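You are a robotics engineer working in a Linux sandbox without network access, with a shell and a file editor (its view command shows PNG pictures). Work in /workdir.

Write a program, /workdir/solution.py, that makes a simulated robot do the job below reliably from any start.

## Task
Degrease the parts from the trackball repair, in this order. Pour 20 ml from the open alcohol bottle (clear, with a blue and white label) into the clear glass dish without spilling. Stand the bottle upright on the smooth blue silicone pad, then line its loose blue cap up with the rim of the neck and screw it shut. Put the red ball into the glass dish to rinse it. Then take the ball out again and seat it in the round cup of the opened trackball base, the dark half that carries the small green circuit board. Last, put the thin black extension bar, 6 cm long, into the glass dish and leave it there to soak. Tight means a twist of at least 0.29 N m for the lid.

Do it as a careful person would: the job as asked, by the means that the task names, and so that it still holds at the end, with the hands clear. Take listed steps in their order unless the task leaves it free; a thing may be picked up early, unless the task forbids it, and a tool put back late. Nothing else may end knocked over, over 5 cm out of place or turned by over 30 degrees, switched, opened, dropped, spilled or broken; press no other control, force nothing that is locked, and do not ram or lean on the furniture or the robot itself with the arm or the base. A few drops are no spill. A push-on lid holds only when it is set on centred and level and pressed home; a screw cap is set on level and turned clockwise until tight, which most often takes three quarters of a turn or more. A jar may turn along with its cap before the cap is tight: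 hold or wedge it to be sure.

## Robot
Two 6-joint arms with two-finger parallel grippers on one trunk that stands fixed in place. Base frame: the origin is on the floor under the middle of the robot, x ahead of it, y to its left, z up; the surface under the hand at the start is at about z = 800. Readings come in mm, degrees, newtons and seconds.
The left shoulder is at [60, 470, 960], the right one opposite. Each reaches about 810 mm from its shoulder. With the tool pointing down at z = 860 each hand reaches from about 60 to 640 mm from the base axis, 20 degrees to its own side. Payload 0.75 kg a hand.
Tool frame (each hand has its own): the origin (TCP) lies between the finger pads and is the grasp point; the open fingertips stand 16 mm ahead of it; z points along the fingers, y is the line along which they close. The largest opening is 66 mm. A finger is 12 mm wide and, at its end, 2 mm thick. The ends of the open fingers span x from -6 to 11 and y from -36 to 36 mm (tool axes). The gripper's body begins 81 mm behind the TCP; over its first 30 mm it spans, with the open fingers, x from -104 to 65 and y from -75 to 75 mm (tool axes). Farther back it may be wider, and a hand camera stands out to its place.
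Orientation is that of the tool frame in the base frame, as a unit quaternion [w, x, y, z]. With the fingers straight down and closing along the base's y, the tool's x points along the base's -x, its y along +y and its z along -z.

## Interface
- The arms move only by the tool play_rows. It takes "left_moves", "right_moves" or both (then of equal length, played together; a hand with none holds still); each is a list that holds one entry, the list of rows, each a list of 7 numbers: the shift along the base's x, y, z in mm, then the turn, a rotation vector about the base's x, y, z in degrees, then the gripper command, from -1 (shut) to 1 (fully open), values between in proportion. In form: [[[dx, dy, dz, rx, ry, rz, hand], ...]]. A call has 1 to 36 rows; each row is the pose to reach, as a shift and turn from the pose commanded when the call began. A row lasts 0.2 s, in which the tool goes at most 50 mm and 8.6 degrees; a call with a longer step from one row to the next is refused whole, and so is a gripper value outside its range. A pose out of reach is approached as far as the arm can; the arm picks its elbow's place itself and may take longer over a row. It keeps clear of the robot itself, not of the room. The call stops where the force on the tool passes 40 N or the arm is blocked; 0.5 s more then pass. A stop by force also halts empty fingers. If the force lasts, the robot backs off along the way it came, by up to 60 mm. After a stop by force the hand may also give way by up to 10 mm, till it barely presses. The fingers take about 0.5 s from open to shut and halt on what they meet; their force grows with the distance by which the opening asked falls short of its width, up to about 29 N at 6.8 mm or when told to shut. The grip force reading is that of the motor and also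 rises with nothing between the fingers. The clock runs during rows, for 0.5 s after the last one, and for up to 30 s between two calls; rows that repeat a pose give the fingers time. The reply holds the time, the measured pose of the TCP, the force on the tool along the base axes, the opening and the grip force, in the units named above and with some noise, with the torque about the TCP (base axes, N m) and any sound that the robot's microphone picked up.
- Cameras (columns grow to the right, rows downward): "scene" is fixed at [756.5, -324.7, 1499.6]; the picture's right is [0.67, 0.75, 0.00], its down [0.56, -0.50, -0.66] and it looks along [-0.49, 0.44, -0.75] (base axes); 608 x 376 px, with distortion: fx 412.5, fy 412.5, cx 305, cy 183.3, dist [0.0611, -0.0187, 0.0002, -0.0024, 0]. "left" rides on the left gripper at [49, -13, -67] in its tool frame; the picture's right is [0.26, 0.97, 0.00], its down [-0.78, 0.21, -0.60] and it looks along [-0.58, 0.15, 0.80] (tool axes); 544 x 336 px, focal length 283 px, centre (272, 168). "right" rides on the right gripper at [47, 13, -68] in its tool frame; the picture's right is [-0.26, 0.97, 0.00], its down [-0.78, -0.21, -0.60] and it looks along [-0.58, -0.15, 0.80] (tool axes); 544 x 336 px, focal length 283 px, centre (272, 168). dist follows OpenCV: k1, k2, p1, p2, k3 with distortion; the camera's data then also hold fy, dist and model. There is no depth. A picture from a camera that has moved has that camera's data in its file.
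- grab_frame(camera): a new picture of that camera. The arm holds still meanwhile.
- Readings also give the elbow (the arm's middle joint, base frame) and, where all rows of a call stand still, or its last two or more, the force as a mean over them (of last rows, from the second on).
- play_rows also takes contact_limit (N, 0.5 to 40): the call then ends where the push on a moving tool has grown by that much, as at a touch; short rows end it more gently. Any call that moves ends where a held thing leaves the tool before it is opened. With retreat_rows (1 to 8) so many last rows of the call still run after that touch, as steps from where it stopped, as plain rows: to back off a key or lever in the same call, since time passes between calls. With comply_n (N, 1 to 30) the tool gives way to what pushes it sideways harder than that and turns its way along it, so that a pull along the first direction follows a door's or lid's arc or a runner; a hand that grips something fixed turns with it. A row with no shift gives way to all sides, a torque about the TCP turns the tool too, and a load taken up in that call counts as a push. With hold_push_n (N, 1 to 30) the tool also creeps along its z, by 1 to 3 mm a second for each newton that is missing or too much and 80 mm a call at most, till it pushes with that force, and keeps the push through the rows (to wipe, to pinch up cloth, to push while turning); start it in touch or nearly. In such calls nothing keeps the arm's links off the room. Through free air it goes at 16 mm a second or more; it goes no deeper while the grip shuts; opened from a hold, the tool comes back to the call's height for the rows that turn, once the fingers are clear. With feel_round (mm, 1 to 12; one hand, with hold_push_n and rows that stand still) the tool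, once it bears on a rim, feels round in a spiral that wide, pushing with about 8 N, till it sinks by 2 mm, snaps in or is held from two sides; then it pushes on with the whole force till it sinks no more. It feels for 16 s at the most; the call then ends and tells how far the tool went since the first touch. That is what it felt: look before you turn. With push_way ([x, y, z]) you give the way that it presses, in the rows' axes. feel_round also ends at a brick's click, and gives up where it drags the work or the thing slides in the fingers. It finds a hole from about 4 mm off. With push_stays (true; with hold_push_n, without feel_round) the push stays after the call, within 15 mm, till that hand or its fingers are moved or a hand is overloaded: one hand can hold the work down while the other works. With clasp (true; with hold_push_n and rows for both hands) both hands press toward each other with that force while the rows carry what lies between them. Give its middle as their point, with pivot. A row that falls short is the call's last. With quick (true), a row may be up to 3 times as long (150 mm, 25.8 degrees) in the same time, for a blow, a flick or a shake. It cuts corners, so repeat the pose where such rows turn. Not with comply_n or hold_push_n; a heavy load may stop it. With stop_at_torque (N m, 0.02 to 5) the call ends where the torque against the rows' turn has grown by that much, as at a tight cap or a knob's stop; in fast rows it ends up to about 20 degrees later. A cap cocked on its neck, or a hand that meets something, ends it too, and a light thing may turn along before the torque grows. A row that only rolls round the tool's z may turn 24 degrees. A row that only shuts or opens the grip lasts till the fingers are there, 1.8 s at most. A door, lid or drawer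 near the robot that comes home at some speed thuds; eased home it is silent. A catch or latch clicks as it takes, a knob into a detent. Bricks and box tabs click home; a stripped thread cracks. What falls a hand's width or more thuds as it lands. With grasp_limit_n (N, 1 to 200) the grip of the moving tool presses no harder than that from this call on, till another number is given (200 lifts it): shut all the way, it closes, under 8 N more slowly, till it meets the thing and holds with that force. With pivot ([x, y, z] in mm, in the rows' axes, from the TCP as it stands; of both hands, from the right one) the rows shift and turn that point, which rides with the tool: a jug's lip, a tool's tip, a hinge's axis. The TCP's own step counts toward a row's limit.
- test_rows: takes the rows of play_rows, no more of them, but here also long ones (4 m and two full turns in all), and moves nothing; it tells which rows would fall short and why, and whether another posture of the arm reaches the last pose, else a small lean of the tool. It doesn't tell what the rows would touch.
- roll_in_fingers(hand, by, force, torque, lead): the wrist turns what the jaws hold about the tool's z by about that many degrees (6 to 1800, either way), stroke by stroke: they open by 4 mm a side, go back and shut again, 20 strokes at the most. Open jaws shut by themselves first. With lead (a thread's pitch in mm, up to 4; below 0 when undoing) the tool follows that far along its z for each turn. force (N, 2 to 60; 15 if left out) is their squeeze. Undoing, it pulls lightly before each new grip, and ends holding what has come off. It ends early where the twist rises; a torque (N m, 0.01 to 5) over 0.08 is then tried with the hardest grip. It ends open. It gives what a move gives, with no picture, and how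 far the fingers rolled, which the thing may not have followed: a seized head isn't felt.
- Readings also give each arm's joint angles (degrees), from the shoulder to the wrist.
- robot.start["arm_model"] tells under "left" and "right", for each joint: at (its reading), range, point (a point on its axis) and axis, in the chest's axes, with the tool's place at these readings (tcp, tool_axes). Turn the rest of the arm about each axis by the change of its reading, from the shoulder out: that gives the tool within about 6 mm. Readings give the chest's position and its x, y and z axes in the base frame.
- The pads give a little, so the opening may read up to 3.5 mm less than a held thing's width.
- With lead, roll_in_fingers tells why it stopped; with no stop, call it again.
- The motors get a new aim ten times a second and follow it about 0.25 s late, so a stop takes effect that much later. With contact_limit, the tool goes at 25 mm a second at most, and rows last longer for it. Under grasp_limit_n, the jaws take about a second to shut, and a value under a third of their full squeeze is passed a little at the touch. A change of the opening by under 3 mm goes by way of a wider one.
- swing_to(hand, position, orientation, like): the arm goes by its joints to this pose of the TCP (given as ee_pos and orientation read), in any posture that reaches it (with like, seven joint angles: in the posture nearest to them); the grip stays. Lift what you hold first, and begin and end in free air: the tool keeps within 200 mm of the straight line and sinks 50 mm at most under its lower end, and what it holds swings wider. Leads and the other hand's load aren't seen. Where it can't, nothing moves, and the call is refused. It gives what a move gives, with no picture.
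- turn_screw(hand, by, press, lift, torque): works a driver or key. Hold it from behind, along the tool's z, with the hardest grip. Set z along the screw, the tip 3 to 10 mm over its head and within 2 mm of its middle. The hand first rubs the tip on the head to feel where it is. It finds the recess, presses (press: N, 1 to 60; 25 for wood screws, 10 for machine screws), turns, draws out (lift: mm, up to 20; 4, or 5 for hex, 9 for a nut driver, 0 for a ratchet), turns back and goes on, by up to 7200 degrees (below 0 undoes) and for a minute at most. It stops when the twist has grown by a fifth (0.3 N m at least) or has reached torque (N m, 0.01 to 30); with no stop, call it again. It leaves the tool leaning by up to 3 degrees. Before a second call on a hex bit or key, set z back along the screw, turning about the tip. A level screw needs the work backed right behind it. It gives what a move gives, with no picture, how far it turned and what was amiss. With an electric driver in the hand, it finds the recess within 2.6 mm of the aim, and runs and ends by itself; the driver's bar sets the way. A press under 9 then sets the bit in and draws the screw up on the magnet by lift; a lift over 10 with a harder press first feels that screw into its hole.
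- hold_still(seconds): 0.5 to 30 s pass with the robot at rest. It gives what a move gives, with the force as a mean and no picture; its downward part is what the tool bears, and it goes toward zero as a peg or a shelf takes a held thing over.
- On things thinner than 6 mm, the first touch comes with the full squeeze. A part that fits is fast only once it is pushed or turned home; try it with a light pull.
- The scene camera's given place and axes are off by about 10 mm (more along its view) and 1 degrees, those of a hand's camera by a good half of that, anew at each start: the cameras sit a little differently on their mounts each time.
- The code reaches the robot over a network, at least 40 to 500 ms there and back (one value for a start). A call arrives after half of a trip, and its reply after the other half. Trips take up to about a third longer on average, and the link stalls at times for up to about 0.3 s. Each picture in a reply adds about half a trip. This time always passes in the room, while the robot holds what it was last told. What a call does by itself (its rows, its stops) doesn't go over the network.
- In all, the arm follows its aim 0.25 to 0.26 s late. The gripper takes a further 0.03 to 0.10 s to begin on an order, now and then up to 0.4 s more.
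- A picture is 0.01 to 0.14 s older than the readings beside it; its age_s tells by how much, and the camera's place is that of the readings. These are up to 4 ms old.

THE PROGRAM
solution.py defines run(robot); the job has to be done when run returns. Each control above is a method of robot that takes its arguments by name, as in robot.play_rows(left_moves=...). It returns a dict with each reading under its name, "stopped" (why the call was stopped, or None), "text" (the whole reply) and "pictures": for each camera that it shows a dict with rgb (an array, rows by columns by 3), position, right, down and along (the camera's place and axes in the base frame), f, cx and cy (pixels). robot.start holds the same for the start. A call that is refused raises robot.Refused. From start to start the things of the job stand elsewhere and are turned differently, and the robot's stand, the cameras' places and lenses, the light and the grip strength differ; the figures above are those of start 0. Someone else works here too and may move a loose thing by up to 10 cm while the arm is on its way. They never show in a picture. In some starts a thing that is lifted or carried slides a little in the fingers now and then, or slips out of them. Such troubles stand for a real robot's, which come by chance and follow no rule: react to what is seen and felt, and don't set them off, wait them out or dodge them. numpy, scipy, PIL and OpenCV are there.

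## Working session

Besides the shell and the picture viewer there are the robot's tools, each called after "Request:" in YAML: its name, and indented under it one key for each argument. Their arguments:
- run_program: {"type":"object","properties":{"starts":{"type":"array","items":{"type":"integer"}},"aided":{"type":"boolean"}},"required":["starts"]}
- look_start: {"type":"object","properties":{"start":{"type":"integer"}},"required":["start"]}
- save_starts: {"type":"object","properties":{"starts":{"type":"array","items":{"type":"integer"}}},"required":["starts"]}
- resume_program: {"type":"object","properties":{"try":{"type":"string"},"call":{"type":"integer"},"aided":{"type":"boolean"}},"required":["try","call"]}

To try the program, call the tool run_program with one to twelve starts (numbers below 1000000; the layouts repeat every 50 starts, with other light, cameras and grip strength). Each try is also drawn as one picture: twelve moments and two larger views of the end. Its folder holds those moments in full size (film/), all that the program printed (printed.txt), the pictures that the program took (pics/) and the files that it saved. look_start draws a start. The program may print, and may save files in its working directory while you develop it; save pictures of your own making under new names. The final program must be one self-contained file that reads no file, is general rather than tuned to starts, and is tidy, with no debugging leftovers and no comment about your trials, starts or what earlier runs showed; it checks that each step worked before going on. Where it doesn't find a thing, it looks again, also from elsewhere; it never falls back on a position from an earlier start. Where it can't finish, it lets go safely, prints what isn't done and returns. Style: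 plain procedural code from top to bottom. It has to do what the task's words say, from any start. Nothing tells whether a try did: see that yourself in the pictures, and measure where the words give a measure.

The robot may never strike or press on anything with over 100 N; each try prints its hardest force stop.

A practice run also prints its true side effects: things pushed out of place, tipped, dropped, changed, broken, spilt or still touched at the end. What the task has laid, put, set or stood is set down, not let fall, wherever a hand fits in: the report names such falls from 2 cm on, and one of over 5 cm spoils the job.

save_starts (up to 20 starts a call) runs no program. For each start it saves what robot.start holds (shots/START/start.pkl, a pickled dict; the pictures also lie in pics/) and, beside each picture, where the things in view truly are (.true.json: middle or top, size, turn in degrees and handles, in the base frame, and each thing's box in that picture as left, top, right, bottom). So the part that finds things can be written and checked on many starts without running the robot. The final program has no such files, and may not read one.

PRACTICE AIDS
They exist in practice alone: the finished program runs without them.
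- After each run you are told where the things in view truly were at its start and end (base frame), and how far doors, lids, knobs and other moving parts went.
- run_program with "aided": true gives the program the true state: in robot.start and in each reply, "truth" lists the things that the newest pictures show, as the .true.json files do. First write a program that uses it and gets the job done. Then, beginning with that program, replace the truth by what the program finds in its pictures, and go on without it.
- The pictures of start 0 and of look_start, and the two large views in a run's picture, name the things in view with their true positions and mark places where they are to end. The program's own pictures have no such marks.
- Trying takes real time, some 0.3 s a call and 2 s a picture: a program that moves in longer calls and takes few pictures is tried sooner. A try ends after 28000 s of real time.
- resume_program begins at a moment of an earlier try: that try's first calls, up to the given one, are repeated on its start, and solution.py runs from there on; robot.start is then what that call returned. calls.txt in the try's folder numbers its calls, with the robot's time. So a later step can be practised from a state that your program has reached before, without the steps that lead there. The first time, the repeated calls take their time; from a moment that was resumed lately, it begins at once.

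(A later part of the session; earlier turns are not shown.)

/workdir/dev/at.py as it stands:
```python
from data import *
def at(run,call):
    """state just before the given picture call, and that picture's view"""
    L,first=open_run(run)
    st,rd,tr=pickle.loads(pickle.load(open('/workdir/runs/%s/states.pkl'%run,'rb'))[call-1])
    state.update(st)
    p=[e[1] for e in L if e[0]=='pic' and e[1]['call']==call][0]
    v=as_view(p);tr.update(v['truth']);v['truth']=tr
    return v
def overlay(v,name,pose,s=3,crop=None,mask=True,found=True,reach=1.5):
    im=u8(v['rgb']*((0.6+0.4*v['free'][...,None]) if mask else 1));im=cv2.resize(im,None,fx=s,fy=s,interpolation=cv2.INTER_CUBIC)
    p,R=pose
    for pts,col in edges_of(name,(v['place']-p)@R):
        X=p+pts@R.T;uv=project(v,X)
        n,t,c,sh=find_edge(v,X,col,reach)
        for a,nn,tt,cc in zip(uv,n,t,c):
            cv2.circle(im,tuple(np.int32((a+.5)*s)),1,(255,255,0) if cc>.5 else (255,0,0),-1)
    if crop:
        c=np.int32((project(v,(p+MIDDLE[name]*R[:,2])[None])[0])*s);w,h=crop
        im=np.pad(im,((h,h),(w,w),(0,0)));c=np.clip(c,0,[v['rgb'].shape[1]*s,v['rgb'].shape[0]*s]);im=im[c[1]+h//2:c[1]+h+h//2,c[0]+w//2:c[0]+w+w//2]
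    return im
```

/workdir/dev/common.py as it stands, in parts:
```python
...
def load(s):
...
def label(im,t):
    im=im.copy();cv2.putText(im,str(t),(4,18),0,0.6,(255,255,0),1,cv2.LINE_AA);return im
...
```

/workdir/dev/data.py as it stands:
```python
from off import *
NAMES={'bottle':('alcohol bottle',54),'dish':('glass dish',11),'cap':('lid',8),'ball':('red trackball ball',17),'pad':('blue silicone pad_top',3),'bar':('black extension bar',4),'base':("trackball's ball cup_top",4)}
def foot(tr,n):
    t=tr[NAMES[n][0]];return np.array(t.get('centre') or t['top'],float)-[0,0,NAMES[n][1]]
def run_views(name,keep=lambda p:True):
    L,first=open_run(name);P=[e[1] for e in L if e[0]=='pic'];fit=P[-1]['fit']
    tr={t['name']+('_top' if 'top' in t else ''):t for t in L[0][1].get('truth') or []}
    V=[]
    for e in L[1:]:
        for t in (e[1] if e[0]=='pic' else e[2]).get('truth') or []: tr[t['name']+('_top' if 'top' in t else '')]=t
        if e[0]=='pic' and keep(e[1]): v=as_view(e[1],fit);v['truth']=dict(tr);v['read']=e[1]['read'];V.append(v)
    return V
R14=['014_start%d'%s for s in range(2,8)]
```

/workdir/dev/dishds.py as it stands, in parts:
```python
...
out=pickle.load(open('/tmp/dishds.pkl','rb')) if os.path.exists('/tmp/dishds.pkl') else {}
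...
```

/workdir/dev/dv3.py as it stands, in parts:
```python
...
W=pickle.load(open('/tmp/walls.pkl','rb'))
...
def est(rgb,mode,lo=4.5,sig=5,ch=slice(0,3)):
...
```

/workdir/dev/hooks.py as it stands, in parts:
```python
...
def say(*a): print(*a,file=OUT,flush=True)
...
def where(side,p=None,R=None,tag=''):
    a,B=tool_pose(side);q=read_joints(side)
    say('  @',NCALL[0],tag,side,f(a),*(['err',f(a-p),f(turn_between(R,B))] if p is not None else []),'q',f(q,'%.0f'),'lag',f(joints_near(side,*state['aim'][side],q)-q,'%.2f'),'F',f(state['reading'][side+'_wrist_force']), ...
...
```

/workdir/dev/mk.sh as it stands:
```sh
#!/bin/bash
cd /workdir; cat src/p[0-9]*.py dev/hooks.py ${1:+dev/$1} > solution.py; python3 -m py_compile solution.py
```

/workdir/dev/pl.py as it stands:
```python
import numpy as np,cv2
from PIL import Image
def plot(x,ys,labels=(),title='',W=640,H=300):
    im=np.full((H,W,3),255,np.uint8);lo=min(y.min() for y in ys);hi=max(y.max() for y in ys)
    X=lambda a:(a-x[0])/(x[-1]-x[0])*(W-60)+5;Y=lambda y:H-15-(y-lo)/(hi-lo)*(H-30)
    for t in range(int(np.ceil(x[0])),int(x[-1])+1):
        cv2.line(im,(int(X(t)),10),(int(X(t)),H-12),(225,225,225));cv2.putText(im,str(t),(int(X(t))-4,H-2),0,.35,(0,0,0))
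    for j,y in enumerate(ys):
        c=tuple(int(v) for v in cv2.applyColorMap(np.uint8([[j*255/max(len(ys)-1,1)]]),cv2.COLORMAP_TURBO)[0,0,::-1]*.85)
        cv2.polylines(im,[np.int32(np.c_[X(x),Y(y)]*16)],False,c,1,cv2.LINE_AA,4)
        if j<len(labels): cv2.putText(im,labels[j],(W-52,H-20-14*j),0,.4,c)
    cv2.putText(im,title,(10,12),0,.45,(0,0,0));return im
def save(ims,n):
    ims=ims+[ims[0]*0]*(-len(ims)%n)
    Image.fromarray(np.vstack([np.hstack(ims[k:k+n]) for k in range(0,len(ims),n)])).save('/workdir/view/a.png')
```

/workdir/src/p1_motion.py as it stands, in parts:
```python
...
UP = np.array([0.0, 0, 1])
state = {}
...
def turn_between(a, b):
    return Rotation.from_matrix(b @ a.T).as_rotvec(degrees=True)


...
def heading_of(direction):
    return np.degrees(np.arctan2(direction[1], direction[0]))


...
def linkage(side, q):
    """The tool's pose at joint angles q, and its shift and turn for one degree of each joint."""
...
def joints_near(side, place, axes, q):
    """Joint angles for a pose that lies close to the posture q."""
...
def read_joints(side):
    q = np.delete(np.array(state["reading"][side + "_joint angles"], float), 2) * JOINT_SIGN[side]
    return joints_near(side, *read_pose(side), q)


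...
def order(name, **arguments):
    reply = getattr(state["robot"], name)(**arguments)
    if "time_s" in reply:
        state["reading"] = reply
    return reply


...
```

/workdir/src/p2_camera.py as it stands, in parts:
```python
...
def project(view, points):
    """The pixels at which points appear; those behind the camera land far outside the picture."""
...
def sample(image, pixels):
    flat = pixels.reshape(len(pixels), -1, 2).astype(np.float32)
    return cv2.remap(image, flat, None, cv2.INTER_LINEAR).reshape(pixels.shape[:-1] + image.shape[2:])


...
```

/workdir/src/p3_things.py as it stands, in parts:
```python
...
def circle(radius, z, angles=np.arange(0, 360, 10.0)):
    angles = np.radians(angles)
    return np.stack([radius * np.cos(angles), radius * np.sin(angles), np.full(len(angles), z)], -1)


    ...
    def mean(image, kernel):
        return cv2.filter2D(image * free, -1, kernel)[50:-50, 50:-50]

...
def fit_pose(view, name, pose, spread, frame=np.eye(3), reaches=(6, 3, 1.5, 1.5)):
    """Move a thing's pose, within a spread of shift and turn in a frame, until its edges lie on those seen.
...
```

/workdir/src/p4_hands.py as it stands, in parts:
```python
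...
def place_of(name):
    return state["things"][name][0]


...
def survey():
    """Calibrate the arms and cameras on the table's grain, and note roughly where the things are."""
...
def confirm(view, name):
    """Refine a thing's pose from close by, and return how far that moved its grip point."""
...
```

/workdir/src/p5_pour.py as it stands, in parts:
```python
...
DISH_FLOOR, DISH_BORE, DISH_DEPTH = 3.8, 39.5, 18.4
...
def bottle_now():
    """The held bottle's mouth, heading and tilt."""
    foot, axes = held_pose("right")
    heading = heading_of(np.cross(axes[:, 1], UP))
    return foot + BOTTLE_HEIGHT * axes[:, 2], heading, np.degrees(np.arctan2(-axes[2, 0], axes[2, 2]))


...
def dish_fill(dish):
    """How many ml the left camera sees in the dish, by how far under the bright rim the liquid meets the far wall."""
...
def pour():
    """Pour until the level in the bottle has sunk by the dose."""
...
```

```bash
cd /workdir/dev; cat > dv4.py <<'E'
from dv3 import *
R=[]
for key,(p,lv,ws) in W.items():
    f0=[float(l.split()[2]) for l in open('/workdir/runs/%s/out.txt'%key[0]) if l.startswith('< measure_fill')][0]
    z0=est(ws[0],'thr',1.5,.25,slice(2,3))[0];z=np.array([est(w,'thr',4.5,.25,slice(2,3))[0] for w in ws[1:]])
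    v=A*(z-(z0-22.55)/2+0)-2.05
    R.append((v[-1]-p,v[-1]-(p+78.6-f0),z0))
    print(key[0][1:3],key[0][-3:],'%.1f %.1f z0 %.2f|'%(f0,p,z0),' '.join('%.1f@%.1f'%(a,b-80) for a,b in zip(v[-8:],lv[-8:,3])))
print(np.mean(R,0),np.std(R,0))
E
python3 dv4.py
```

```text
30 100 78.6 20.2 z0 -18.50| 22.9@2.8 22.6@2.8 22.4@2.8 24.1@3.1 23.5@3.1 28.4@3.5 29.9@3.6 30.7@3.6
30 104 78.6 19.7 z0 -18.63| 25.9@3.0 27.5@3.1 27.3@3.1 26.8@3.4 26.8@3.4 25.5@3.6 29.6@3.8 28.9@3.8
30 108 77.7 19.7 z0 -18.61| 24.0@2.1 26.1@2.5 26.0@2.5 28.7@2.7 29.3@2.7 29.3@3.0 31.1@3.1 30.4@3.1
31 103 78.6 19.7 z0 -18.60| 19.2@2.3 22.6@2.3 24.8@2.5 25.5@2.6 25.9@3.2 26.9@3.2 28.7@3.2 29.0@3.4
31 104 78.6 21.3 z0 -18.53| 26.2@3.5 26.2@3.6 27.0@3.6 28.4@3.8 27.9@3.9 28.3@4.4 30.7@4.4 31.4@4.4
31 106 78.6 20.0 z0 -18.29| 22.4@2.6 25.8@2.7 25.8@3.0 26.9@3.0 27.5@3.4 27.8@3.5 29.7@3.5 29.6@3.8
31 113 77.7 20.2 z0 -18.62| 21.9@2.2 22.2@2.2 24.3@2.5 27.0@2.5 26.2@2.6 27.8@2.6 29.2@2.8 30.2@3.0
31 116 78.6 21.3 z0 -18.59| 24.7@3.3 26.0@3.3 26.6@3.3 27.7@3.4 28.0@3.5 29.8@4.1 28.3@4.1 30.7@4.1
31 120 77.7 20.0 z0 -18.56| 23.0@3.0 26.7@3.0 26.5@3.7 26.3@3.7 27.0@3.8 27.6@3.8 30.6@3.9 31.2@4.0
31 125 79.1 21.1 z0 -18.48| 26.6@3.4 27.1@3.9 27.6@3.9 27.4@3.9 27.6@4.0 27.6@4.3 33.3@4.4 32.2@4.4
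31 139 78.0 20.5 z0 -18.12| 22.0@2.2 20.4@2.5 25.3@2.6 23.1@3.0 26.7@3.0 28.2@3.5 30.1@3.5 31.0@3.5
32 106 78.6 20.5 z0 -18.35| 26.5@2.8 26.6@2.9 25.6@3.4 27.5@3.4 28.1@3.5 27.8@3.8 29.3@3.8 30.1@3.9
32 117 78.8 22.2 z0 -18.47| 24.3@2.2 25.1@2.8 27.1@2.7 27.6@2.9 28.2@2.9 29.0@2.9 30.7@3.4 31.8@3.5
32 118 78.8 20.8 z0 -18.64| 22.7@3.0 26.3@3.0 26.3@3.5 26.6@3.5 27.1@3.5 27.2@4.0 29.4@4.0 29.8@4.0
32 126 77.7 20.2 z0 -18.43| 26.5@3.4 26.6@3.5 26.2@3.5 26.6@3.6 26.7@4.3 29.8@4.3 30.6@4.3 31.7@4.3
32 132 78.6 21.9 z0 -18.56| 26.5@3.4 26.3@3.4 26.8@3.4 26.8@3.5 26.7@3.6 26.7@4.2 30.9@4.3 33.0@4.3
32 139 78.3 19.1 z0 -18.21| 16.7@2.4 19.3@2.4 22.4@2.4 25.5@2.9 25.6@2.9 27.2@2.9 30.1@3.2 29.5@3.2
33 111 78.6 20.2 z0 -18.21| 23.0@2.9 22.1@2.9 22.6@2.9 23.5@2.9 27.1@3.3 26.3@3.3 29.6@3.3 30.0@3.5
33 114 78.8 21.9 z0 -18.19| 27.4@3.2 27.9@3.6 27.8@3.5 27.4@3.7 28.4@4.0 28.7@4.0 30.4@4.2 33.3@4.2
33 118 78.8 23.0 z0 -18.77| 23.9@2.8 26.4@3.1 26.6@3.2 26.6@3.2 28.3@3.6 29.4@3.6 28.6@3.9 34.0@4.3
33 119 78.6 20.0 z0 -18.50| 19.9@2.3 24.9@2.3 27.6@2.4 26.4@2.8 27.3@2.8 27.9@2.8 29.0@3.4 29.4@3.4
33 122 78.8 19.4 z0 -18.51| 18.3@2.3 25.1@2.3 24.3@2.3 26.4@3.0 27.7@3.0 29.2@3.0 28.4@3.1 28.7@3.1
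33 127 78.6 22.4 z0 -18.31| 26.9@3.4 26.5@3.6 26.4@3.6 26.9@4.0 27.1@4.0 28.1@4.1 33.0@4.3 33.3@4.3
33 135 78.6 19.4 z0 -18.64| 24.3@1.6 20.7@2.0 23.0@2.0 22.9@2.0 25.4@2.0 26.6@2.5 28.5@2.5 28.9@2.6
33 139 78.6 20.0 z0 -18.16| 24.7@3.1 23.9@3.1 27.5@3.2 27.6@3.3 27.7@3.7 28.6@3.7 30.3@3.7 28.8@4.4
34 212 78.8 20.5 z0 -18.35| 27.4@3.2 27.6@3.4 27.8@3.5 27.7@3.8 28.2@4.0 28.2@4.1 28.2@4.4 30.5@4.4
34 215 78.6 23.3 z0 -18.71| 25.2@3.3 26.0@3.3 25.4@3.8 25.6@3.8 26.2@3.8 28.6@3.8 31.9@4.4 32.5@4.4
34 221 78.6 19.4 z0 -18.48| 14.5@2.3 20.1@2.8 22.6@2.7 20.9@2.7 25.9@2.9 27.6@2.9 29.4@3.3 29.7@3.3
34 223 78.8 22.4 z0 -18.53| 25.9@2.7 26.0@2.7 26.4@2.8 25.8@2.8 26.0@3.1 24.3@3.5 29.7@3.6 31.7@3.9
34 224 78.6 20.2 z0 -18.44| 24.9@3.4 25.1@3.5 25.2@3.7 24.9@3.7 25.1@3.8 25.0@3.8 33.4@4.6 32.6@4.4
34 228 78.6 21.1 z0 -18.44| 16.8@1.9 20.0@1.9 22.4@1.9 25.4@2.1 27.0@2.9 28.0@2.8 28.8@3.1 30.7@3.1
34 229 78.6 20.8 z0 -18.60| 17.7@2.0 18.0@2.0 19.7@2.1 23.5@2.2 26.7@2.4 26.2@2.9 29.3@2.9 28.5@3.3
34 230 79.1 20.2 z0 -18.41| 22.9@2.2 23.4@2.3 21.9@2.5 25.9@2.5 27.2@2.7 28.2@2.8 29.1@3.1 29.7@3.2
34 231 78.6 19.1 z0 -18.46| 26.4@2.5 26.1@2.7 26.2@2.7 26.7@3.0 26.5@3.1 28.6@3.1 28.3@3.4 28.4@3.4
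34 233 78.0 19.1 z0 -18.56| 22.8@1.8 25.2@2.2 25.9@2.2 27.2@2.3 26.2@2.3 28.1@2.8 29.5@2.8 29.7@2.9
34 234 78.8 19.7 z0 -18.35| 20.2@1.9 19.6@2.0 22.4@2.0 25.2@2.5 25.6@2.5 27.1@2.5 28.4@2.6 29.7@3.0
34 236 78.8 20.2 z0 -18.57| 26.3@3.2 25.3@3.5 27.1@3.5 27.6@3.5 27.6@3.9 28.6@4.0 28.7@4.0 29.4@4.3
[ 10.     9.92 -18.47] [0.91 0.87 0.16]
```

```bash
cd /workdir/dev; cat > e12.py <<'E'

def trickle(dish, volume, steepest):
    base = joints_near("right", *state["aim"]["right"], read_joints("right"))
    def bend(bs):
        place, axes = state["aim"]["right"]
        aims=[linkage("right", base + b * np.eye(6)[4])[:2] for b in bs]
        rows = [[*map(float, p - place), *map(float, turn_between(axes, r)), -1.0] for p, r in aims]
        order("play_rows", right_moves=[rows]);state["aim"]["right"]=aims[-1]
    dish_fill(dish)
    hold=[3,6,10][int(abs(dish[0]))%3];say('HOLD',hold)
    for k in range(22):
        a=0.6+0.2*k
        bend([a-1.5,a-0.8,a-0.3]+[a]*(hold-2));say('  top',k,read_joints('right')[4]-base[4]-a,bottle_now()[2])
        bend([a-1.2,a-2.5]);dish_fill(dish)
        order("hold_still",seconds=3);dish_fill(dish)
def exp(robot):
    survey();pour()
E
./mk.sh e12.py
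```

```text
(no output)
```

Request:
run_program:
  starts: [224,215,127]
  aided: true

```text
start 224: the program ran to its end; ended at 461 s after 237 calls; force stops 0; side effects: none; picture: runs/035_start224/film.png
truly, at the start (base frame, mm): alcohol bottle middle [265.0, -38.0, 854.0], turned -37.0 degrees; glass dish middle [407.0, -133.0, 811.0], turned -79.0 degrees; blue silicone pad top [420.0, 100.0, 803.0], turned -90.0 degrees; red trackball ball middle [500.0, -240.0, 824.0], turned -90.0 degrees; trackball's ball cup top [591.0, -5.0, 807.0], turned -90.0 degrees; black extension bar middle [558.0, -100.0, 807.0], turned -90.0 degrees; blue silicone pad middle [420.0, 100.0, 801.0], turned -90.0 degrees; small white dish middle [500.0, -240.0, 810.0], turned -90.0 degrees; battery test button middle [512.0, -300.0, 819.0], slid to -0.0 (shut 0.0, open 2.0); lid middle [460.0, -30.0, 808.0], turned -90.0 degrees; battery tester contact middle [548.0, -300.0, 828.0], slid to -0.0 (shut 0.0, open 3.0); battery tester middle [550.0, -300.0, 816.0], turned -90.0 degrees; grey and purple screwdriver middle [645.0, -134.0, 814.0], turned 97.0 degrees; trackball base middle [614.0, -21.0, 814.0], turned -90.0 degrees; green grid mat middle [651.0, 49.0, 801.0], turned -90.0 degrees; steel screw dish middle [665.0, -335.0, 809.0], turned -90.0 degrees
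truly, at the end (base frame, mm): alcohol bottle middle [419.0, 102.0, 857.0], turned -45.0 degrees; glass dish middle [407.0, -133.0, 811.0], turned -79.0 degrees; blue silicone pad top [420.0, 100.0, 803.0], turned -90.0 degrees; red trackball ball middle [500.0, -240.0, 824.0], turned -90.0 degrees; trackball's ball cup top [591.0, -5.0, 807.0], turned -90.0 degrees; black extension bar middle [558.0, -100.0, 807.0], turned -90.0 degrees; blue silicone pad middle [420.0, 100.0, 801.0], turned -90.0 degrees; lid middle [460.0, -30.0, 808.0], turned -90.0 degrees; green grid mat middle [651.0, 49.0, 801.0], turned -90.0 degrees; small nut socket middle [685.0, 128.0, 815.0], turned -90.0 degrees; crocodile clip jaw middle [685.0, 97.0, 816.0], turned to -0.0 degrees (shut 0.0, open 24.0); 2.4 mm cross screwdriver bit middle [702.0, 132.0, 815.0], turned -90.0 degrees; 1.7 mm cross screwdriver bit middle [702.0, 125.0, 815.0], turned -90.0 degrees; trackball base middle [614.0, -21.0, 814.0], turned -90.0 degrees; 3.0 mm cross screwdriver bit middle [702.0, 117.0, 815.0], turned -90.0 degrees; 2.2 mm cross screwdriver bit middle [702.0, 110.0, 815.0], turned -90.0 degrees
truly, parts that move: battery test button slides from 0 (shut) to 2 (open) mm: -0 at the start, -0 to -0 on the way, -0 at the end; battery tester contact slides from 0 (shut) to 3 (open) mm: -0 at the start, -0 to -0 on the way, -0 at the end; crocodile clip jaw turns from 0 (shut) to 24 (open) degrees: -0 at the start, -0 to -0 on the way, -0 at the end; scroll wheel turns from 0 (shut) to 360 (open) degrees: 0 at the start, 0 to 0 on the way, 0 at the end; cooling fan rotor turns from 0 (shut) to 360 (open) degrees: -0 at the start, -0 to -0 on the way, -0 at the end
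Poured 29.1 ml.

start 215: the program ran to its end; ended at 518 s after 240 calls; force stops 0; side effects: none; picture: runs/035_start215/film.png
truly, at the start (base frame, mm): alcohol bottle middle [354.0, -75.0, 854.0], turned -169.0 degrees; glass dish middle [440.0, -90.0, 811.0], turned -90.0 degrees; blue silicone pad top [420.0, 150.0, 803.0], turned -90.0 degrees; red trackball ball middle [500.0, -190.0, 824.0], turned -90.0 degrees; trackball's ball cup top [591.0, 45.0, 807.0], turned -90.0 degrees; black extension bar middle [558.0, -50.0, 807.0], turned -90.0 degrees; blue silicone pad middle [420.0, 150.0, 801.0], turned -90.0 degrees; small white dish middle [500.0, -190.0, 810.0], turned -90.0 degrees; battery test button middle [512.0, -250.0, 819.0], slid to -0.0 (shut 0.0, open 2.0); lid middle [460.0, 20.0, 808.0], turned -90.0 degrees; battery tester middle [550.0, -250.0, 816.0], turned -90.0 degrees; cooling fan rotor middle [560.0, -390.0, 810.0], turned to -0.0 degrees (shut 0.0, open 360.0); small cooling fan middle [560.0, -390.0, 809.0], turned -90.0 degrees; grey and purple screwdriver middle [645.0, -84.0, 814.0], turned 97.0 degrees; trackball base middle [614.0, 29.0, 814.0], turned -90.0 degrees; steel screw dish middle [665.0, -285.0, 809.0], turned -90.0 degrees
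truly, at the end (base frame, mm): alcohol bottle middle [413.0, 137.0, 857.0], turned -168.0 degrees; glass dish middle [440.0, -90.0, 811.0], turned -90.0 degrees; blue silicone pad top [420.0, 150.0, 803.0], turned -90.0 degrees; red trackball ball middle [500.0, -190.0, 824.0], turned -90.0 degrees; trackball's ball cup top [591.0, 45.0, 807.0], turned -90.0 degrees; black extension bar middle [558.0, -50.0, 807.0], turned -90.0 degrees; blue silicone pad middle [420.0, 150.0, 801.0], turned -90.0 degrees; lid middle [460.0, 20.0, 808.0], turned -90.0 degrees; trackball base middle [614.0, 29.0, 814.0], turned -90.0 degrees; green grid mat middle [651.0, 99.0, 801.0], turned -90.0 degrees; small white dish middle [500.0, -190.0, 810.0], turned -90.0 degrees; grey and purple screwdriver middle [645.0, -84.0, 814.0], turned 97.0 degrees; small nut socket middle [685.0, 178.0, 815.0], turned -90.0 degrees; scroll wheel middle [702.0, 68.0, 821.0], turned to 0.0 degrees (shut 0.0, open 360.0); trackball top shell middle [713.0, 26.0, 820.0], turned -90.0 degrees; battery test button middle [512.0, -250.0, 819.0], slid to -0.0 (shut 0.0, open 2.0)
truly, parts that move: battery test button slides from 0 (shut) to 2 (open) mm: -0 at the start, -0 to -0 on the way, -0 at the end; cooling fan rotor turns from 0 (shut) to 360 (open) degrees: -0 at the start, -0 to -0 on the way, -0 at the end; scroll wheel turns from 0 (shut) to 360 (open) degrees: 0 at the start, 0 to 0 on the way, 0 at the end; crocodile clip jaw turns from 0 (shut) to 24 (open) degrees: -0 at the start, -0 to -0 on the way, -0 at the end; battery tester contact slides from 0 (shut) to 3 (open) mm: -0 at the start, -0 to -0 on the way, -0 at the end
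Poured 29.6 ml.

start 127: the program ran to its end; ended at 489 s after 253 calls; force stops 0; side effects: none; picture: runs/035_start127/film.png
truly, at the start (base frame, mm): alcohol bottle middle [353.0, -11.0, 854.0], turned -33.0 degrees; glass dish middle [317.0, -129.0, 811.0], turned -59.0 degrees; blue silicone pad top [420.0, 150.0, 803.0], turned -90.0 degrees; red trackball ball middle [500.0, -190.0, 824.0], turned -90.0 degrees; trackball's ball cup top [591.0, 45.0, 807.0], turned -90.0 degrees; black extension bar middle [558.0, -50.0, 807.0], turned -90.0 degrees; blue silicone pad middle [420.0, 150.0, 801.0], turned -90.0 degrees; battery test button middle [512.0, -250.0, 819.0], slid to -0.0 (shut 0.0, open 2.0); lid middle [460.0, 20.0, 808.0], turned -90.0 degrees; small white dish middle [500.0, -190.0, 810.0], turned -90.0 degrees; battery tester middle [550.0, -250.0, 816.0], turned -90.0 degrees; cooling fan rotor middle [560.0, -390.0, 810.0], turned to -0.0 degrees (shut 0.0, open 360.0); small cooling fan middle [560.0, -390.0, 809.0], turned -90.0 degrees; trackball base middle [614.0, 29.0, 814.0], turned -90.0 degrees; grey and purple screwdriver middle [645.0, -84.0, 814.0], turned 97.0 degrees; steel screw dish middle [665.0, -285.0, 809.0], turned -90.0 degrees
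truly, at the end (base frame, mm): alcohol bottle middle [414.0, 142.0, 857.0], turned -35.0 degrees; glass dish middle [317.0, -129.0, 811.0], turned -59.0 degrees; blue silicone pad top [420.0, 150.0, 803.0], turned -90.0 degrees; red trackball ball middle [500.0, -190.0, 824.0], turned -90.0 degrees; trackball's ball cup top [591.0, 45.0, 807.0], turned -90.0 degrees; black extension bar middle [558.0, -50.0, 807.0], turned -90.0 degrees; blue silicone pad middle [420.0, 150.0, 801.0], turned -90.0 degrees; lid middle [460.0, 20.0, 808.0], turned -90.0 degrees; green grid mat middle [651.0, 99.0, 801.0], turned -90.0 degrees; small nut socket middle [685.0, 178.0, 815.0], turned -90.0 degrees; crocodile clip jaw middle [685.0, 147.0, 816.0], turned to -0.0 degrees (shut 0.0, open 24.0); trackball base middle [614.0, 29.0, 814.0], turned -90.0 degrees; 2.4 mm cross screwdriver bit middle [702.0, 182.0, 815.0], turned -90.0 degrees; 1.7 mm cross screwdriver bit middle [702.0, 175.0, 815.0], turned -90.0 degrees; 3.0 mm cross screwdriver bit middle [702.0, 168.0, 815.0], turned -90.0 degrees; 2.2 mm cross screwdriver bit middle [702.0, 160.0, 815.0], turned -90.0 degrees
truly, parts that move: battery test button slides from 0 (shut) to 2 (open) mm: -0 at the start, -0 to -0 on the way, -0 at the end; cooling fan rotor turns from 0 (shut) to 360 (open) degrees: -0 at the start, -0 to -0 on the way, -0 at the end; crocodile clip jaw turns from 0 (shut) to 24 (open) degrees: -0 at the start, -0 to -0 on the way, -0 at the end; charge button slides from 0 (shut) to 2 (open) mm: -0 at the start, -0 to -0 on the way, -0 at the end; scroll wheel turns from 0 (shut) to 360 (open) degrees: 0 at the start, 0 to 0 on the way, 0 at the end; battery tester contact slides from 0 (shut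) to 3 (open) mm: -0 at the start, -0 to -0 on the way, -0 at the end
Poured 29.9 ml.
```

```bash
cd /workdir/dev; python3 dishds.py 035 >/dev/null; python3 dv3.py 1 >/dev/null; cat > dv5.py <<'E'
from dv3 import *
for key,(p,lv,ws) in W.items():
    if key[0][:3]!='035': continue
    T=open('/workdir/runs/%s/out.txt'%key[0]).read().split('\n');top=[l.split() for l in T if l.startswith('  top')]
    z0=est(ws[0],'thr',1.5,.25,slice(2,3))[0];z=np.array([est(w,'thr',4.5,.25,slice(2,3))[0] for w in ws[1:]])
    v=A*(z-(z0-18.47)/2)-2.05
    print(key[0],p,[l for l in T if 'HOLD' in l],'first %.1f'%v[0])
    print(' lag  ',' '.join('%4.1f'%float(t[2]) for t in top));print(' tilt ',' '.join('%4.1f'%(float(t[3])-80) for t in top))
    print(' after',' '.join('%4.1f'%a for a in v[1::2]));print(' calm ',' '.join('%4.1f'%a for a in v[2::2]))
    print(' old a',' '.join('%4.1f'%a for a in lv[1::2,2]));print(' old c',' '.join('%4.1f'%a for a in lv[2::2,2]))
E
python3 dv5.py
```

```text
035_start127 29.92555498103483 ['HOLD 6'] first -3.0
 lag   -0.5 -0.3 -0.3 -0.6 -0.5 -0.7 -0.5 -0.2 -0.1 -0.3 -0.3 -0.4 -0.4 -0.3 -0.6 -0.2 -0.3 -0.2 -0.2 -0.3 -0.7 -0.4
 tilt   2.1  2.3  2.5  2.5  2.8  2.8  3.1  3.6  3.9  3.9  4.2  4.4  4.5  4.8  4.7  5.2  5.3  5.7  5.9  6.0  6.0  6.3
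 after  4.3  6.6  5.1 11.5 12.9 16.0 15.6 18.0 19.0 18.5 21.9 22.5 20.5 20.3 23.4 24.2 26.5 27.9 27.9 26.0 27.4 29.9
 calm   9.5 10.5 11.5 13.2 14.0 15.0 15.9 16.4 17.7 18.1 19.3 20.3 20.1 20.6 22.8 23.2 24.2 25.2 25.9 26.5 27.3 28.4
 old a  5.6  8.8  5.9 12.3 13.7 16.7 16.7 18.6 20.3 19.9 21.3 23.0 21.6 21.6 24.3 25.5 27.4 28.2 29.2 27.7 28.4 30.4
 old c 11.3 12.3 12.3 15.2 16.7 16.7 17.6 17.6 19.6 20.1 20.6 22.1 21.8 21.1 24.3 25.0 24.8 25.0 27.7 27.0 28.4 27.4
035_start215 29.648466508988193 ['HOLD 10'] first 0.1
 lag   -0.6 -0.4 -0.3 -0.3 -0.5 -0.5 -0.5 -0.6 -0.8 -0.8 -0.3 -0.7 -0.3 -0.3 -0.5 -0.8 -0.2 -0.3 -0.4 -0.5 -0.7 -0.5
 tilt   1.6  2.0  2.5  2.9  3.0  3.2  3.2  3.5  3.7  3.9  4.3  4.2  4.6  5.0  5.0  5.1  5.6  5.6  5.9  6.0  6.2  6.4
 after  1.1  5.3 11.9 12.2 14.7 14.8 15.8 16.1 17.9 20.0 19.2 18.7 19.3 19.8 19.7 20.5 21.7 23.7 22.9 23.4 26.5 27.1
 calm   9.1 11.3 12.0 14.1 14.3 14.6 15.0 15.8 17.3 19.7 19.8 19.4 19.8 19.3 20.3 20.8 21.8 23.0 23.1 23.7 26.7 26.7
 old a  4.9  6.9 13.0 13.0 15.7 15.7 16.7 16.7 18.6 20.6 20.1 19.6 19.6 20.6 20.1 21.1 22.1 23.5 23.3 23.5 26.7 27.9
 old c 10.5 13.0 12.7 15.2 15.7 15.9 16.7 17.4 18.1 20.6 19.9 20.1 20.1 20.3 21.1 21.6 22.5 23.5 23.5 23.3 27.7 27.4
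035_start224 29.094289564894964 ['HOLD 6'] first -1.3
 lag   -0.3 -0.2 -0.4 -0.2 -0.4 -0.4 -0.1 -0.7 -0.7 -0.5 -0.6 -0.5 -0.7 -0.9 -0.8 -0.4 -0.2 -0.7 -0.7 -0.4 -0.4 -0.7
 tilt   2.2  2.3  2.5  2.8  2.8  3.1  3.7  3.4  3.7  4.0  4.2  4.4  4.6  4.7  5.0  5.3  5.6  5.5  5.7  6.2  6.4  6.4
 after  6.7 10.0 13.2 15.7 14.7 15.3 16.0 18.7 21.8 22.1 20.5 24.5 22.5 22.7 23.4 23.9 23.8 29.5 29.8 30.4 31.6 28.4
 calm  10.0 12.0 14.1 14.7 14.3 14.9 15.8 17.1 18.8 19.6 20.9 21.3 22.3 22.4 23.5 23.1 23.3 25.3 26.7 27.0 28.3 28.7
 old a  6.4  9.6 12.0 15.2 14.7 14.2 16.2 18.1 21.6 22.1  0.0 24.0 19.9 20.3  0.0 22.3 22.8 29.2 29.4 29.9 31.9 25.2
 old c 10.3 12.7 13.7 15.2 13.2 14.5 15.7 16.4 18.6 18.1 17.6 20.8 20.6 21.8  0.0 22.1 22.1 21.8 23.5 25.7 27.2 27.0
```

```bash
cd /workdir/dev; cat > dv6.py <<'E'
from at import *
from pl import *
D=pickle.load(open('/tmp/dishds.pkl','rb'))
H=np.arange(-1,14,.1);ims=[]
for key in [('035_start215',0),('035_start224',0),('035_start127',0)]:
    d=D[key];ys=[[],[]];lab=[]
    for j,k in enumerate(range(3,22,2)):
        v=dict(d['V'][3+2*k]);v['rgb']=np.float32(v['rgb']);v['free']=np.float32(v['free'])
        (dish,_),s,_=fit_pose(v,'dish',(d['dish'],np.eye(3)),[3,3,3,0,0,0],reaches=(4,2,1.5))
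        for col,arc in enumerate([180+np.arange(-40,41,1.),np.arange(-45,11,1.)]):
            a=heading_of(dish-v['place'])+arc
            w=np.log(sample(v['rgb'],project(v,dish+np.array([circle(DISH_BORE,h,a) for h in H]))).mean(2)+10)
            ys[col].append(np.median(w-w.mean(0),1)+.05*j)
        lab.append('%d'%k)
    ims+=[plot(H,y,lab,'%s %.1f'%(key[0],d['poured'])) for y in ys]
    c=project(v,d['dish']+10*UP).astype(int);ims.append(cv2.resize(u8(v['rgb'][c[1]-45:c[1]+45,c[0]-60:c[0]+60]),(400,300),interpolation=cv2.INTER_CUBIC))
Image.fromarray(np.vstack([np.hstack(ims[k:k+3]) for k in range(0,9,3)])).save('/workdir/view/a.png')
E
python3 dv6.py
```

```text
(no output)
```

View /workdir/view/a.png

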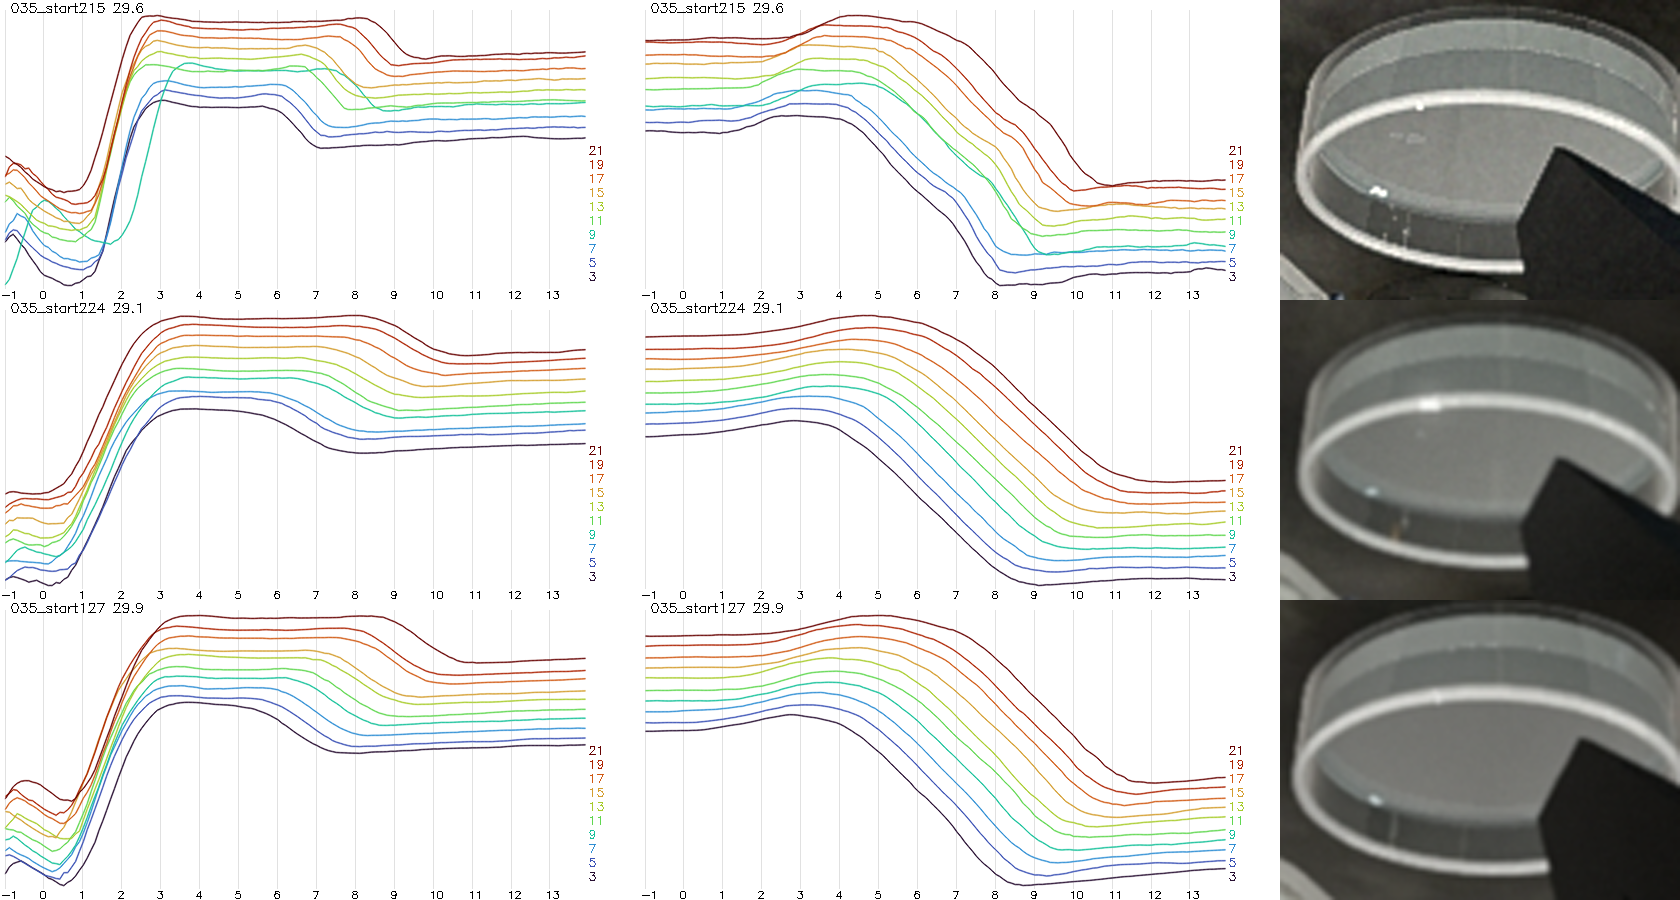

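```bash
cd /workdir/dev; cat > dv7.py <<'E'
from at import *
D=pickle.load(open('/tmp/dishds.pkl','rb'))
H=np.arange(-3,16,.05)
def near(v,dish,half=50,sig=8):
    a=heading_of(v['place']-dish)+np.arange(-half,half+1,1.)
    w=sample(np.float32(v['rgb']),project(v,dish+np.array([circle(DISH_BORE,h,a) for h in H]))).mean(2)
    g=gaussian_filter1d(w,sig,axis=0,order=1)
    m=np.sort(g,1)[:,len(a)//10:-len(a)//10].mean(1)
    lo=H[np.where((H>-1)&(H<5),m,-9).argmax()];k=np.where((H>lo+1)&(H<lo+11),m,9).argmin()
    return H[k]-lo,lo,-m[k]/m.max(),np.std(g[k])/-m[k]
if __name__=='__main__':
  for key,d in D.items():
    if key[0][:3]!=sys.argv[1]: continue
    print(key[0],'%.1f'%d['poured'],'empty',np.round(near(d['V'][0],d['dish']),2),np.round(near(d['V'][1],d['dish']),2))
    for half in (30,50):
      R=np.array([near(v,d['dish'],half) for v in d['V'][3::2]])
      print(' calm ',' '.join('%4.2f'%a for a in R[:,0]))
    print(' str  ',' '.join('%4.2f'%a for a in R[:,2]));print(' rough',' '.join('%4.2f'%a for a in R[:,3]))
    R=np.array([near(v,d['dish']) for v in d['V'][2::2]])
    print(' after',' '.join('%4.2f'%a for a in R[:,0]));print(' rough',' '.join('%4.2f'%a for a in R[:,3]))
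E
python3 dv7.py 035
```

```text
035_start127 29.9 empty [2.55 2.25 0.02 1.61] [ 2.3   2.3   0.01 16.2 ]
 calm  3.60 3.90 4.00 4.45 4.70 5.00 4.95 5.20 5.45 5.70 5.85 6.00 5.95 6.20 6.40 6.60 6.80 7.00 7.15 7.15 7.40 7.65
 calm  3.60 3.90 4.05 4.50 4.75 5.00 5.00 5.20 5.50 5.70 5.85 6.05 6.05 6.20 6.45 6.65 6.85 6.95 7.15 7.20 7.40 7.65
 str   0.36 0.36 0.36 0.35 0.36 0.35 0.36 0.34 0.35 0.36 0.34 0.35 0.34 0.34 0.36 0.36 0.35 0.36 0.34 0.37 0.36 0.36
 rough 0.20 0.21 0.21 0.22 0.21 0.24 0.20 0.25 0.20 0.21 0.22 0.25 0.21 0.22 0.23 0.20 0.19 0.20 0.22 0.22 0.18 0.25
 after 2.45 2.40 2.70 3.10 3.55 3.80 5.00 4.10 4.60 5.70 5.00 5.00 6.05 6.10 5.35 5.90 6.20 6.15 6.25 7.15 7.45 6.55
 rough 2.53 0.46 0.74 0.39 0.46 0.23 0.23 0.30 0.29 0.26 0.26 0.26 0.26 0.23 0.27 0.45 0.28 0.29 0.31 0.21 0.19 0.28
035_start215 29.6 empty [1.75 2.15 0.05 1.42] [4.7  2.25 0.02 7.29]
 calm  3.40 3.75 3.90 4.55 4.45 4.50 4.70 4.75 5.10 5.35 5.45 5.45 5.50 5.50 5.75 5.70 5.90 6.25 6.20 6.35 7.05 7.05
 calm  3.45 3.80 3.90 4.55 4.50 4.60 4.70 4.75 5.15 5.40 5.50 5.50 5.55 5.60 5.75 5.70 5.90 6.30 6.25 6.35 7.10 7.10
 str   0.34 0.36 0.37 0.32 0.31 0.37 0.32 0.34 0.36 0.34 0.34 0.35 0.34 0.34 0.34 0.35 0.35 0.33 0.34 0.34 0.34 0.35
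 rough 0.26 0.30 0.30 0.37 0.35 0.29 0.37 0.35 0.35 0.34 0.38 0.40 0.33 0.36 0.35 0.33 0.40 0.33 0.32 0.30 0.32 0.33
 after 1.85 2.30 3.90 3.50 4.50 4.55 4.70 4.80 4.45 4.85 5.50 5.50 5.55 5.60 5.55 5.75 5.95 5.30 6.25 6.35 6.20 7.05
 rough 0.99 0.80 0.32 0.75 0.39 0.42 0.29 0.32 0.92 0.61 0.42 0.37 0.39 0.36 0.37 0.33 0.39 0.86 0.34 0.34 0.46 0.28
035_start224 29.1 empty [3.7  2.35 0.02 2.15] [ 8.7   2.5  -0.02 -2.52]
 calm  3.85 4.25 4.45 4.65 4.75 4.85 5.05 5.35 5.55 5.80 5.80 6.15 6.30 6.35 6.55 6.50 6.55 6.95 7.10 7.35 7.65 7.65
 calm  3.85 4.30 4.55 4.75 4.80 4.80 5.05 5.35 5.65 5.80 5.85 6.20 6.30 6.35 6.55 6.55 6.65 7.00 7.15 7.35 7.65 7.70
 str   0.36 0.35 0.34 0.34 0.33 0.35 0.34 0.34 0.33 0.34 0.32 0.33 0.33 0.32 0.32 0.34 0.34 0.32 0.32 0.34 0.33 0.34
 rough 0.25 0.26 0.24 0.23 0.24 0.26 0.22 0.21 0.24 0.25 0.28 0.27 0.29 0.24 0.27 0.24 0.24 0.22 0.24 0.18 0.20 0.22
 after 2.75 3.00 4.60 3.40 4.80 4.85 5.05 4.55 4.90 4.95 6.00 5.05 6.25 6.35 6.55 6.50 6.55 6.05 6.20 6.60 7.15 7.70
 rough 0.51 0.51 0.22 0.33 0.27 0.22 0.22 0.43 0.73 0.41 0.27 0.55 0.26 0.29 0.24 0.26 0.27 0.42 0.36 0.43 0.49 0.22
```

```bash
cd /workdir/dev; grep -E "measure_fill" ../runs/035*/out.txt ../runs/034_start215/out.txt| cut -c1-100; cat > dv8.py <<'E'
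from at import *
from pl import *
ims=[]
for r in sys.argv[1:]:
    T=open('/workdir/runs/%s/out.txt'%r).read().split('\n')
    for i,l in enumerate(T):
        if l.startswith('< measure_fill'):
            c=int(T[i-1].split()[1]);v=at(r,c);confirm(v,'bottle')
            p=project(v,place_of('bottle')+52*UP).astype(int);im=np.pad(u8(v['rgb']),((120,120),(120,120),(0,0)))[p[1]+20:p[1]+220,p[0]+60:p[0]+180]
            ims.append(label(cv2.resize(im[::-1,::-1],None,fx=2.2,fy=2.2,interpolation=cv2.INTER_CUBIC),'%s %.1f'%(r,float(l.split()[2]))))
save(ims,6)
E
python3 dv8.py 035_start215 035_start224 035_start127
```

```text
../runs/035_start127/out.txt:> 47 113.0 measure_fill
../runs/035_start127/out.txt:< measure_fill 78.55458182521654
../runs/035_start127/out.txt:> 233 445.4 measure_fill
../runs/035_start127/out.txt:< measure_fill 48.629026844181716
../runs/035_start215/out.txt:> 47 120.6 measure_fill
../runs/035_start215/out.txt:< measure_fill 78.83167029726316
../runs/035_start215/out.txt:> 225 484.7 measure_fill
../runs/035_start215/out.txt:< measure_fill 49.183203788274966
../runs/035_start224/out.txt:> 47 113.9 measure_fill
../runs/035_start224/out.txt:< measure_fill 78.55458182521654
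../runs/035_start224/out.txt:> 229 441.1 measure_fill
../runs/035_start224/out.txt:< measure_fill 49.46029226032158
../runs/034_start215/out.txt:> 47 120.9 measure_fill
../runs/034_start215/out.txt:< measure_fill 78.55458182521654
../runs/034_start215/out.txt:> 150 312.7 measure_fill
../runs/034_start215/out.txt:< measure_fill 55.27915017330057
```

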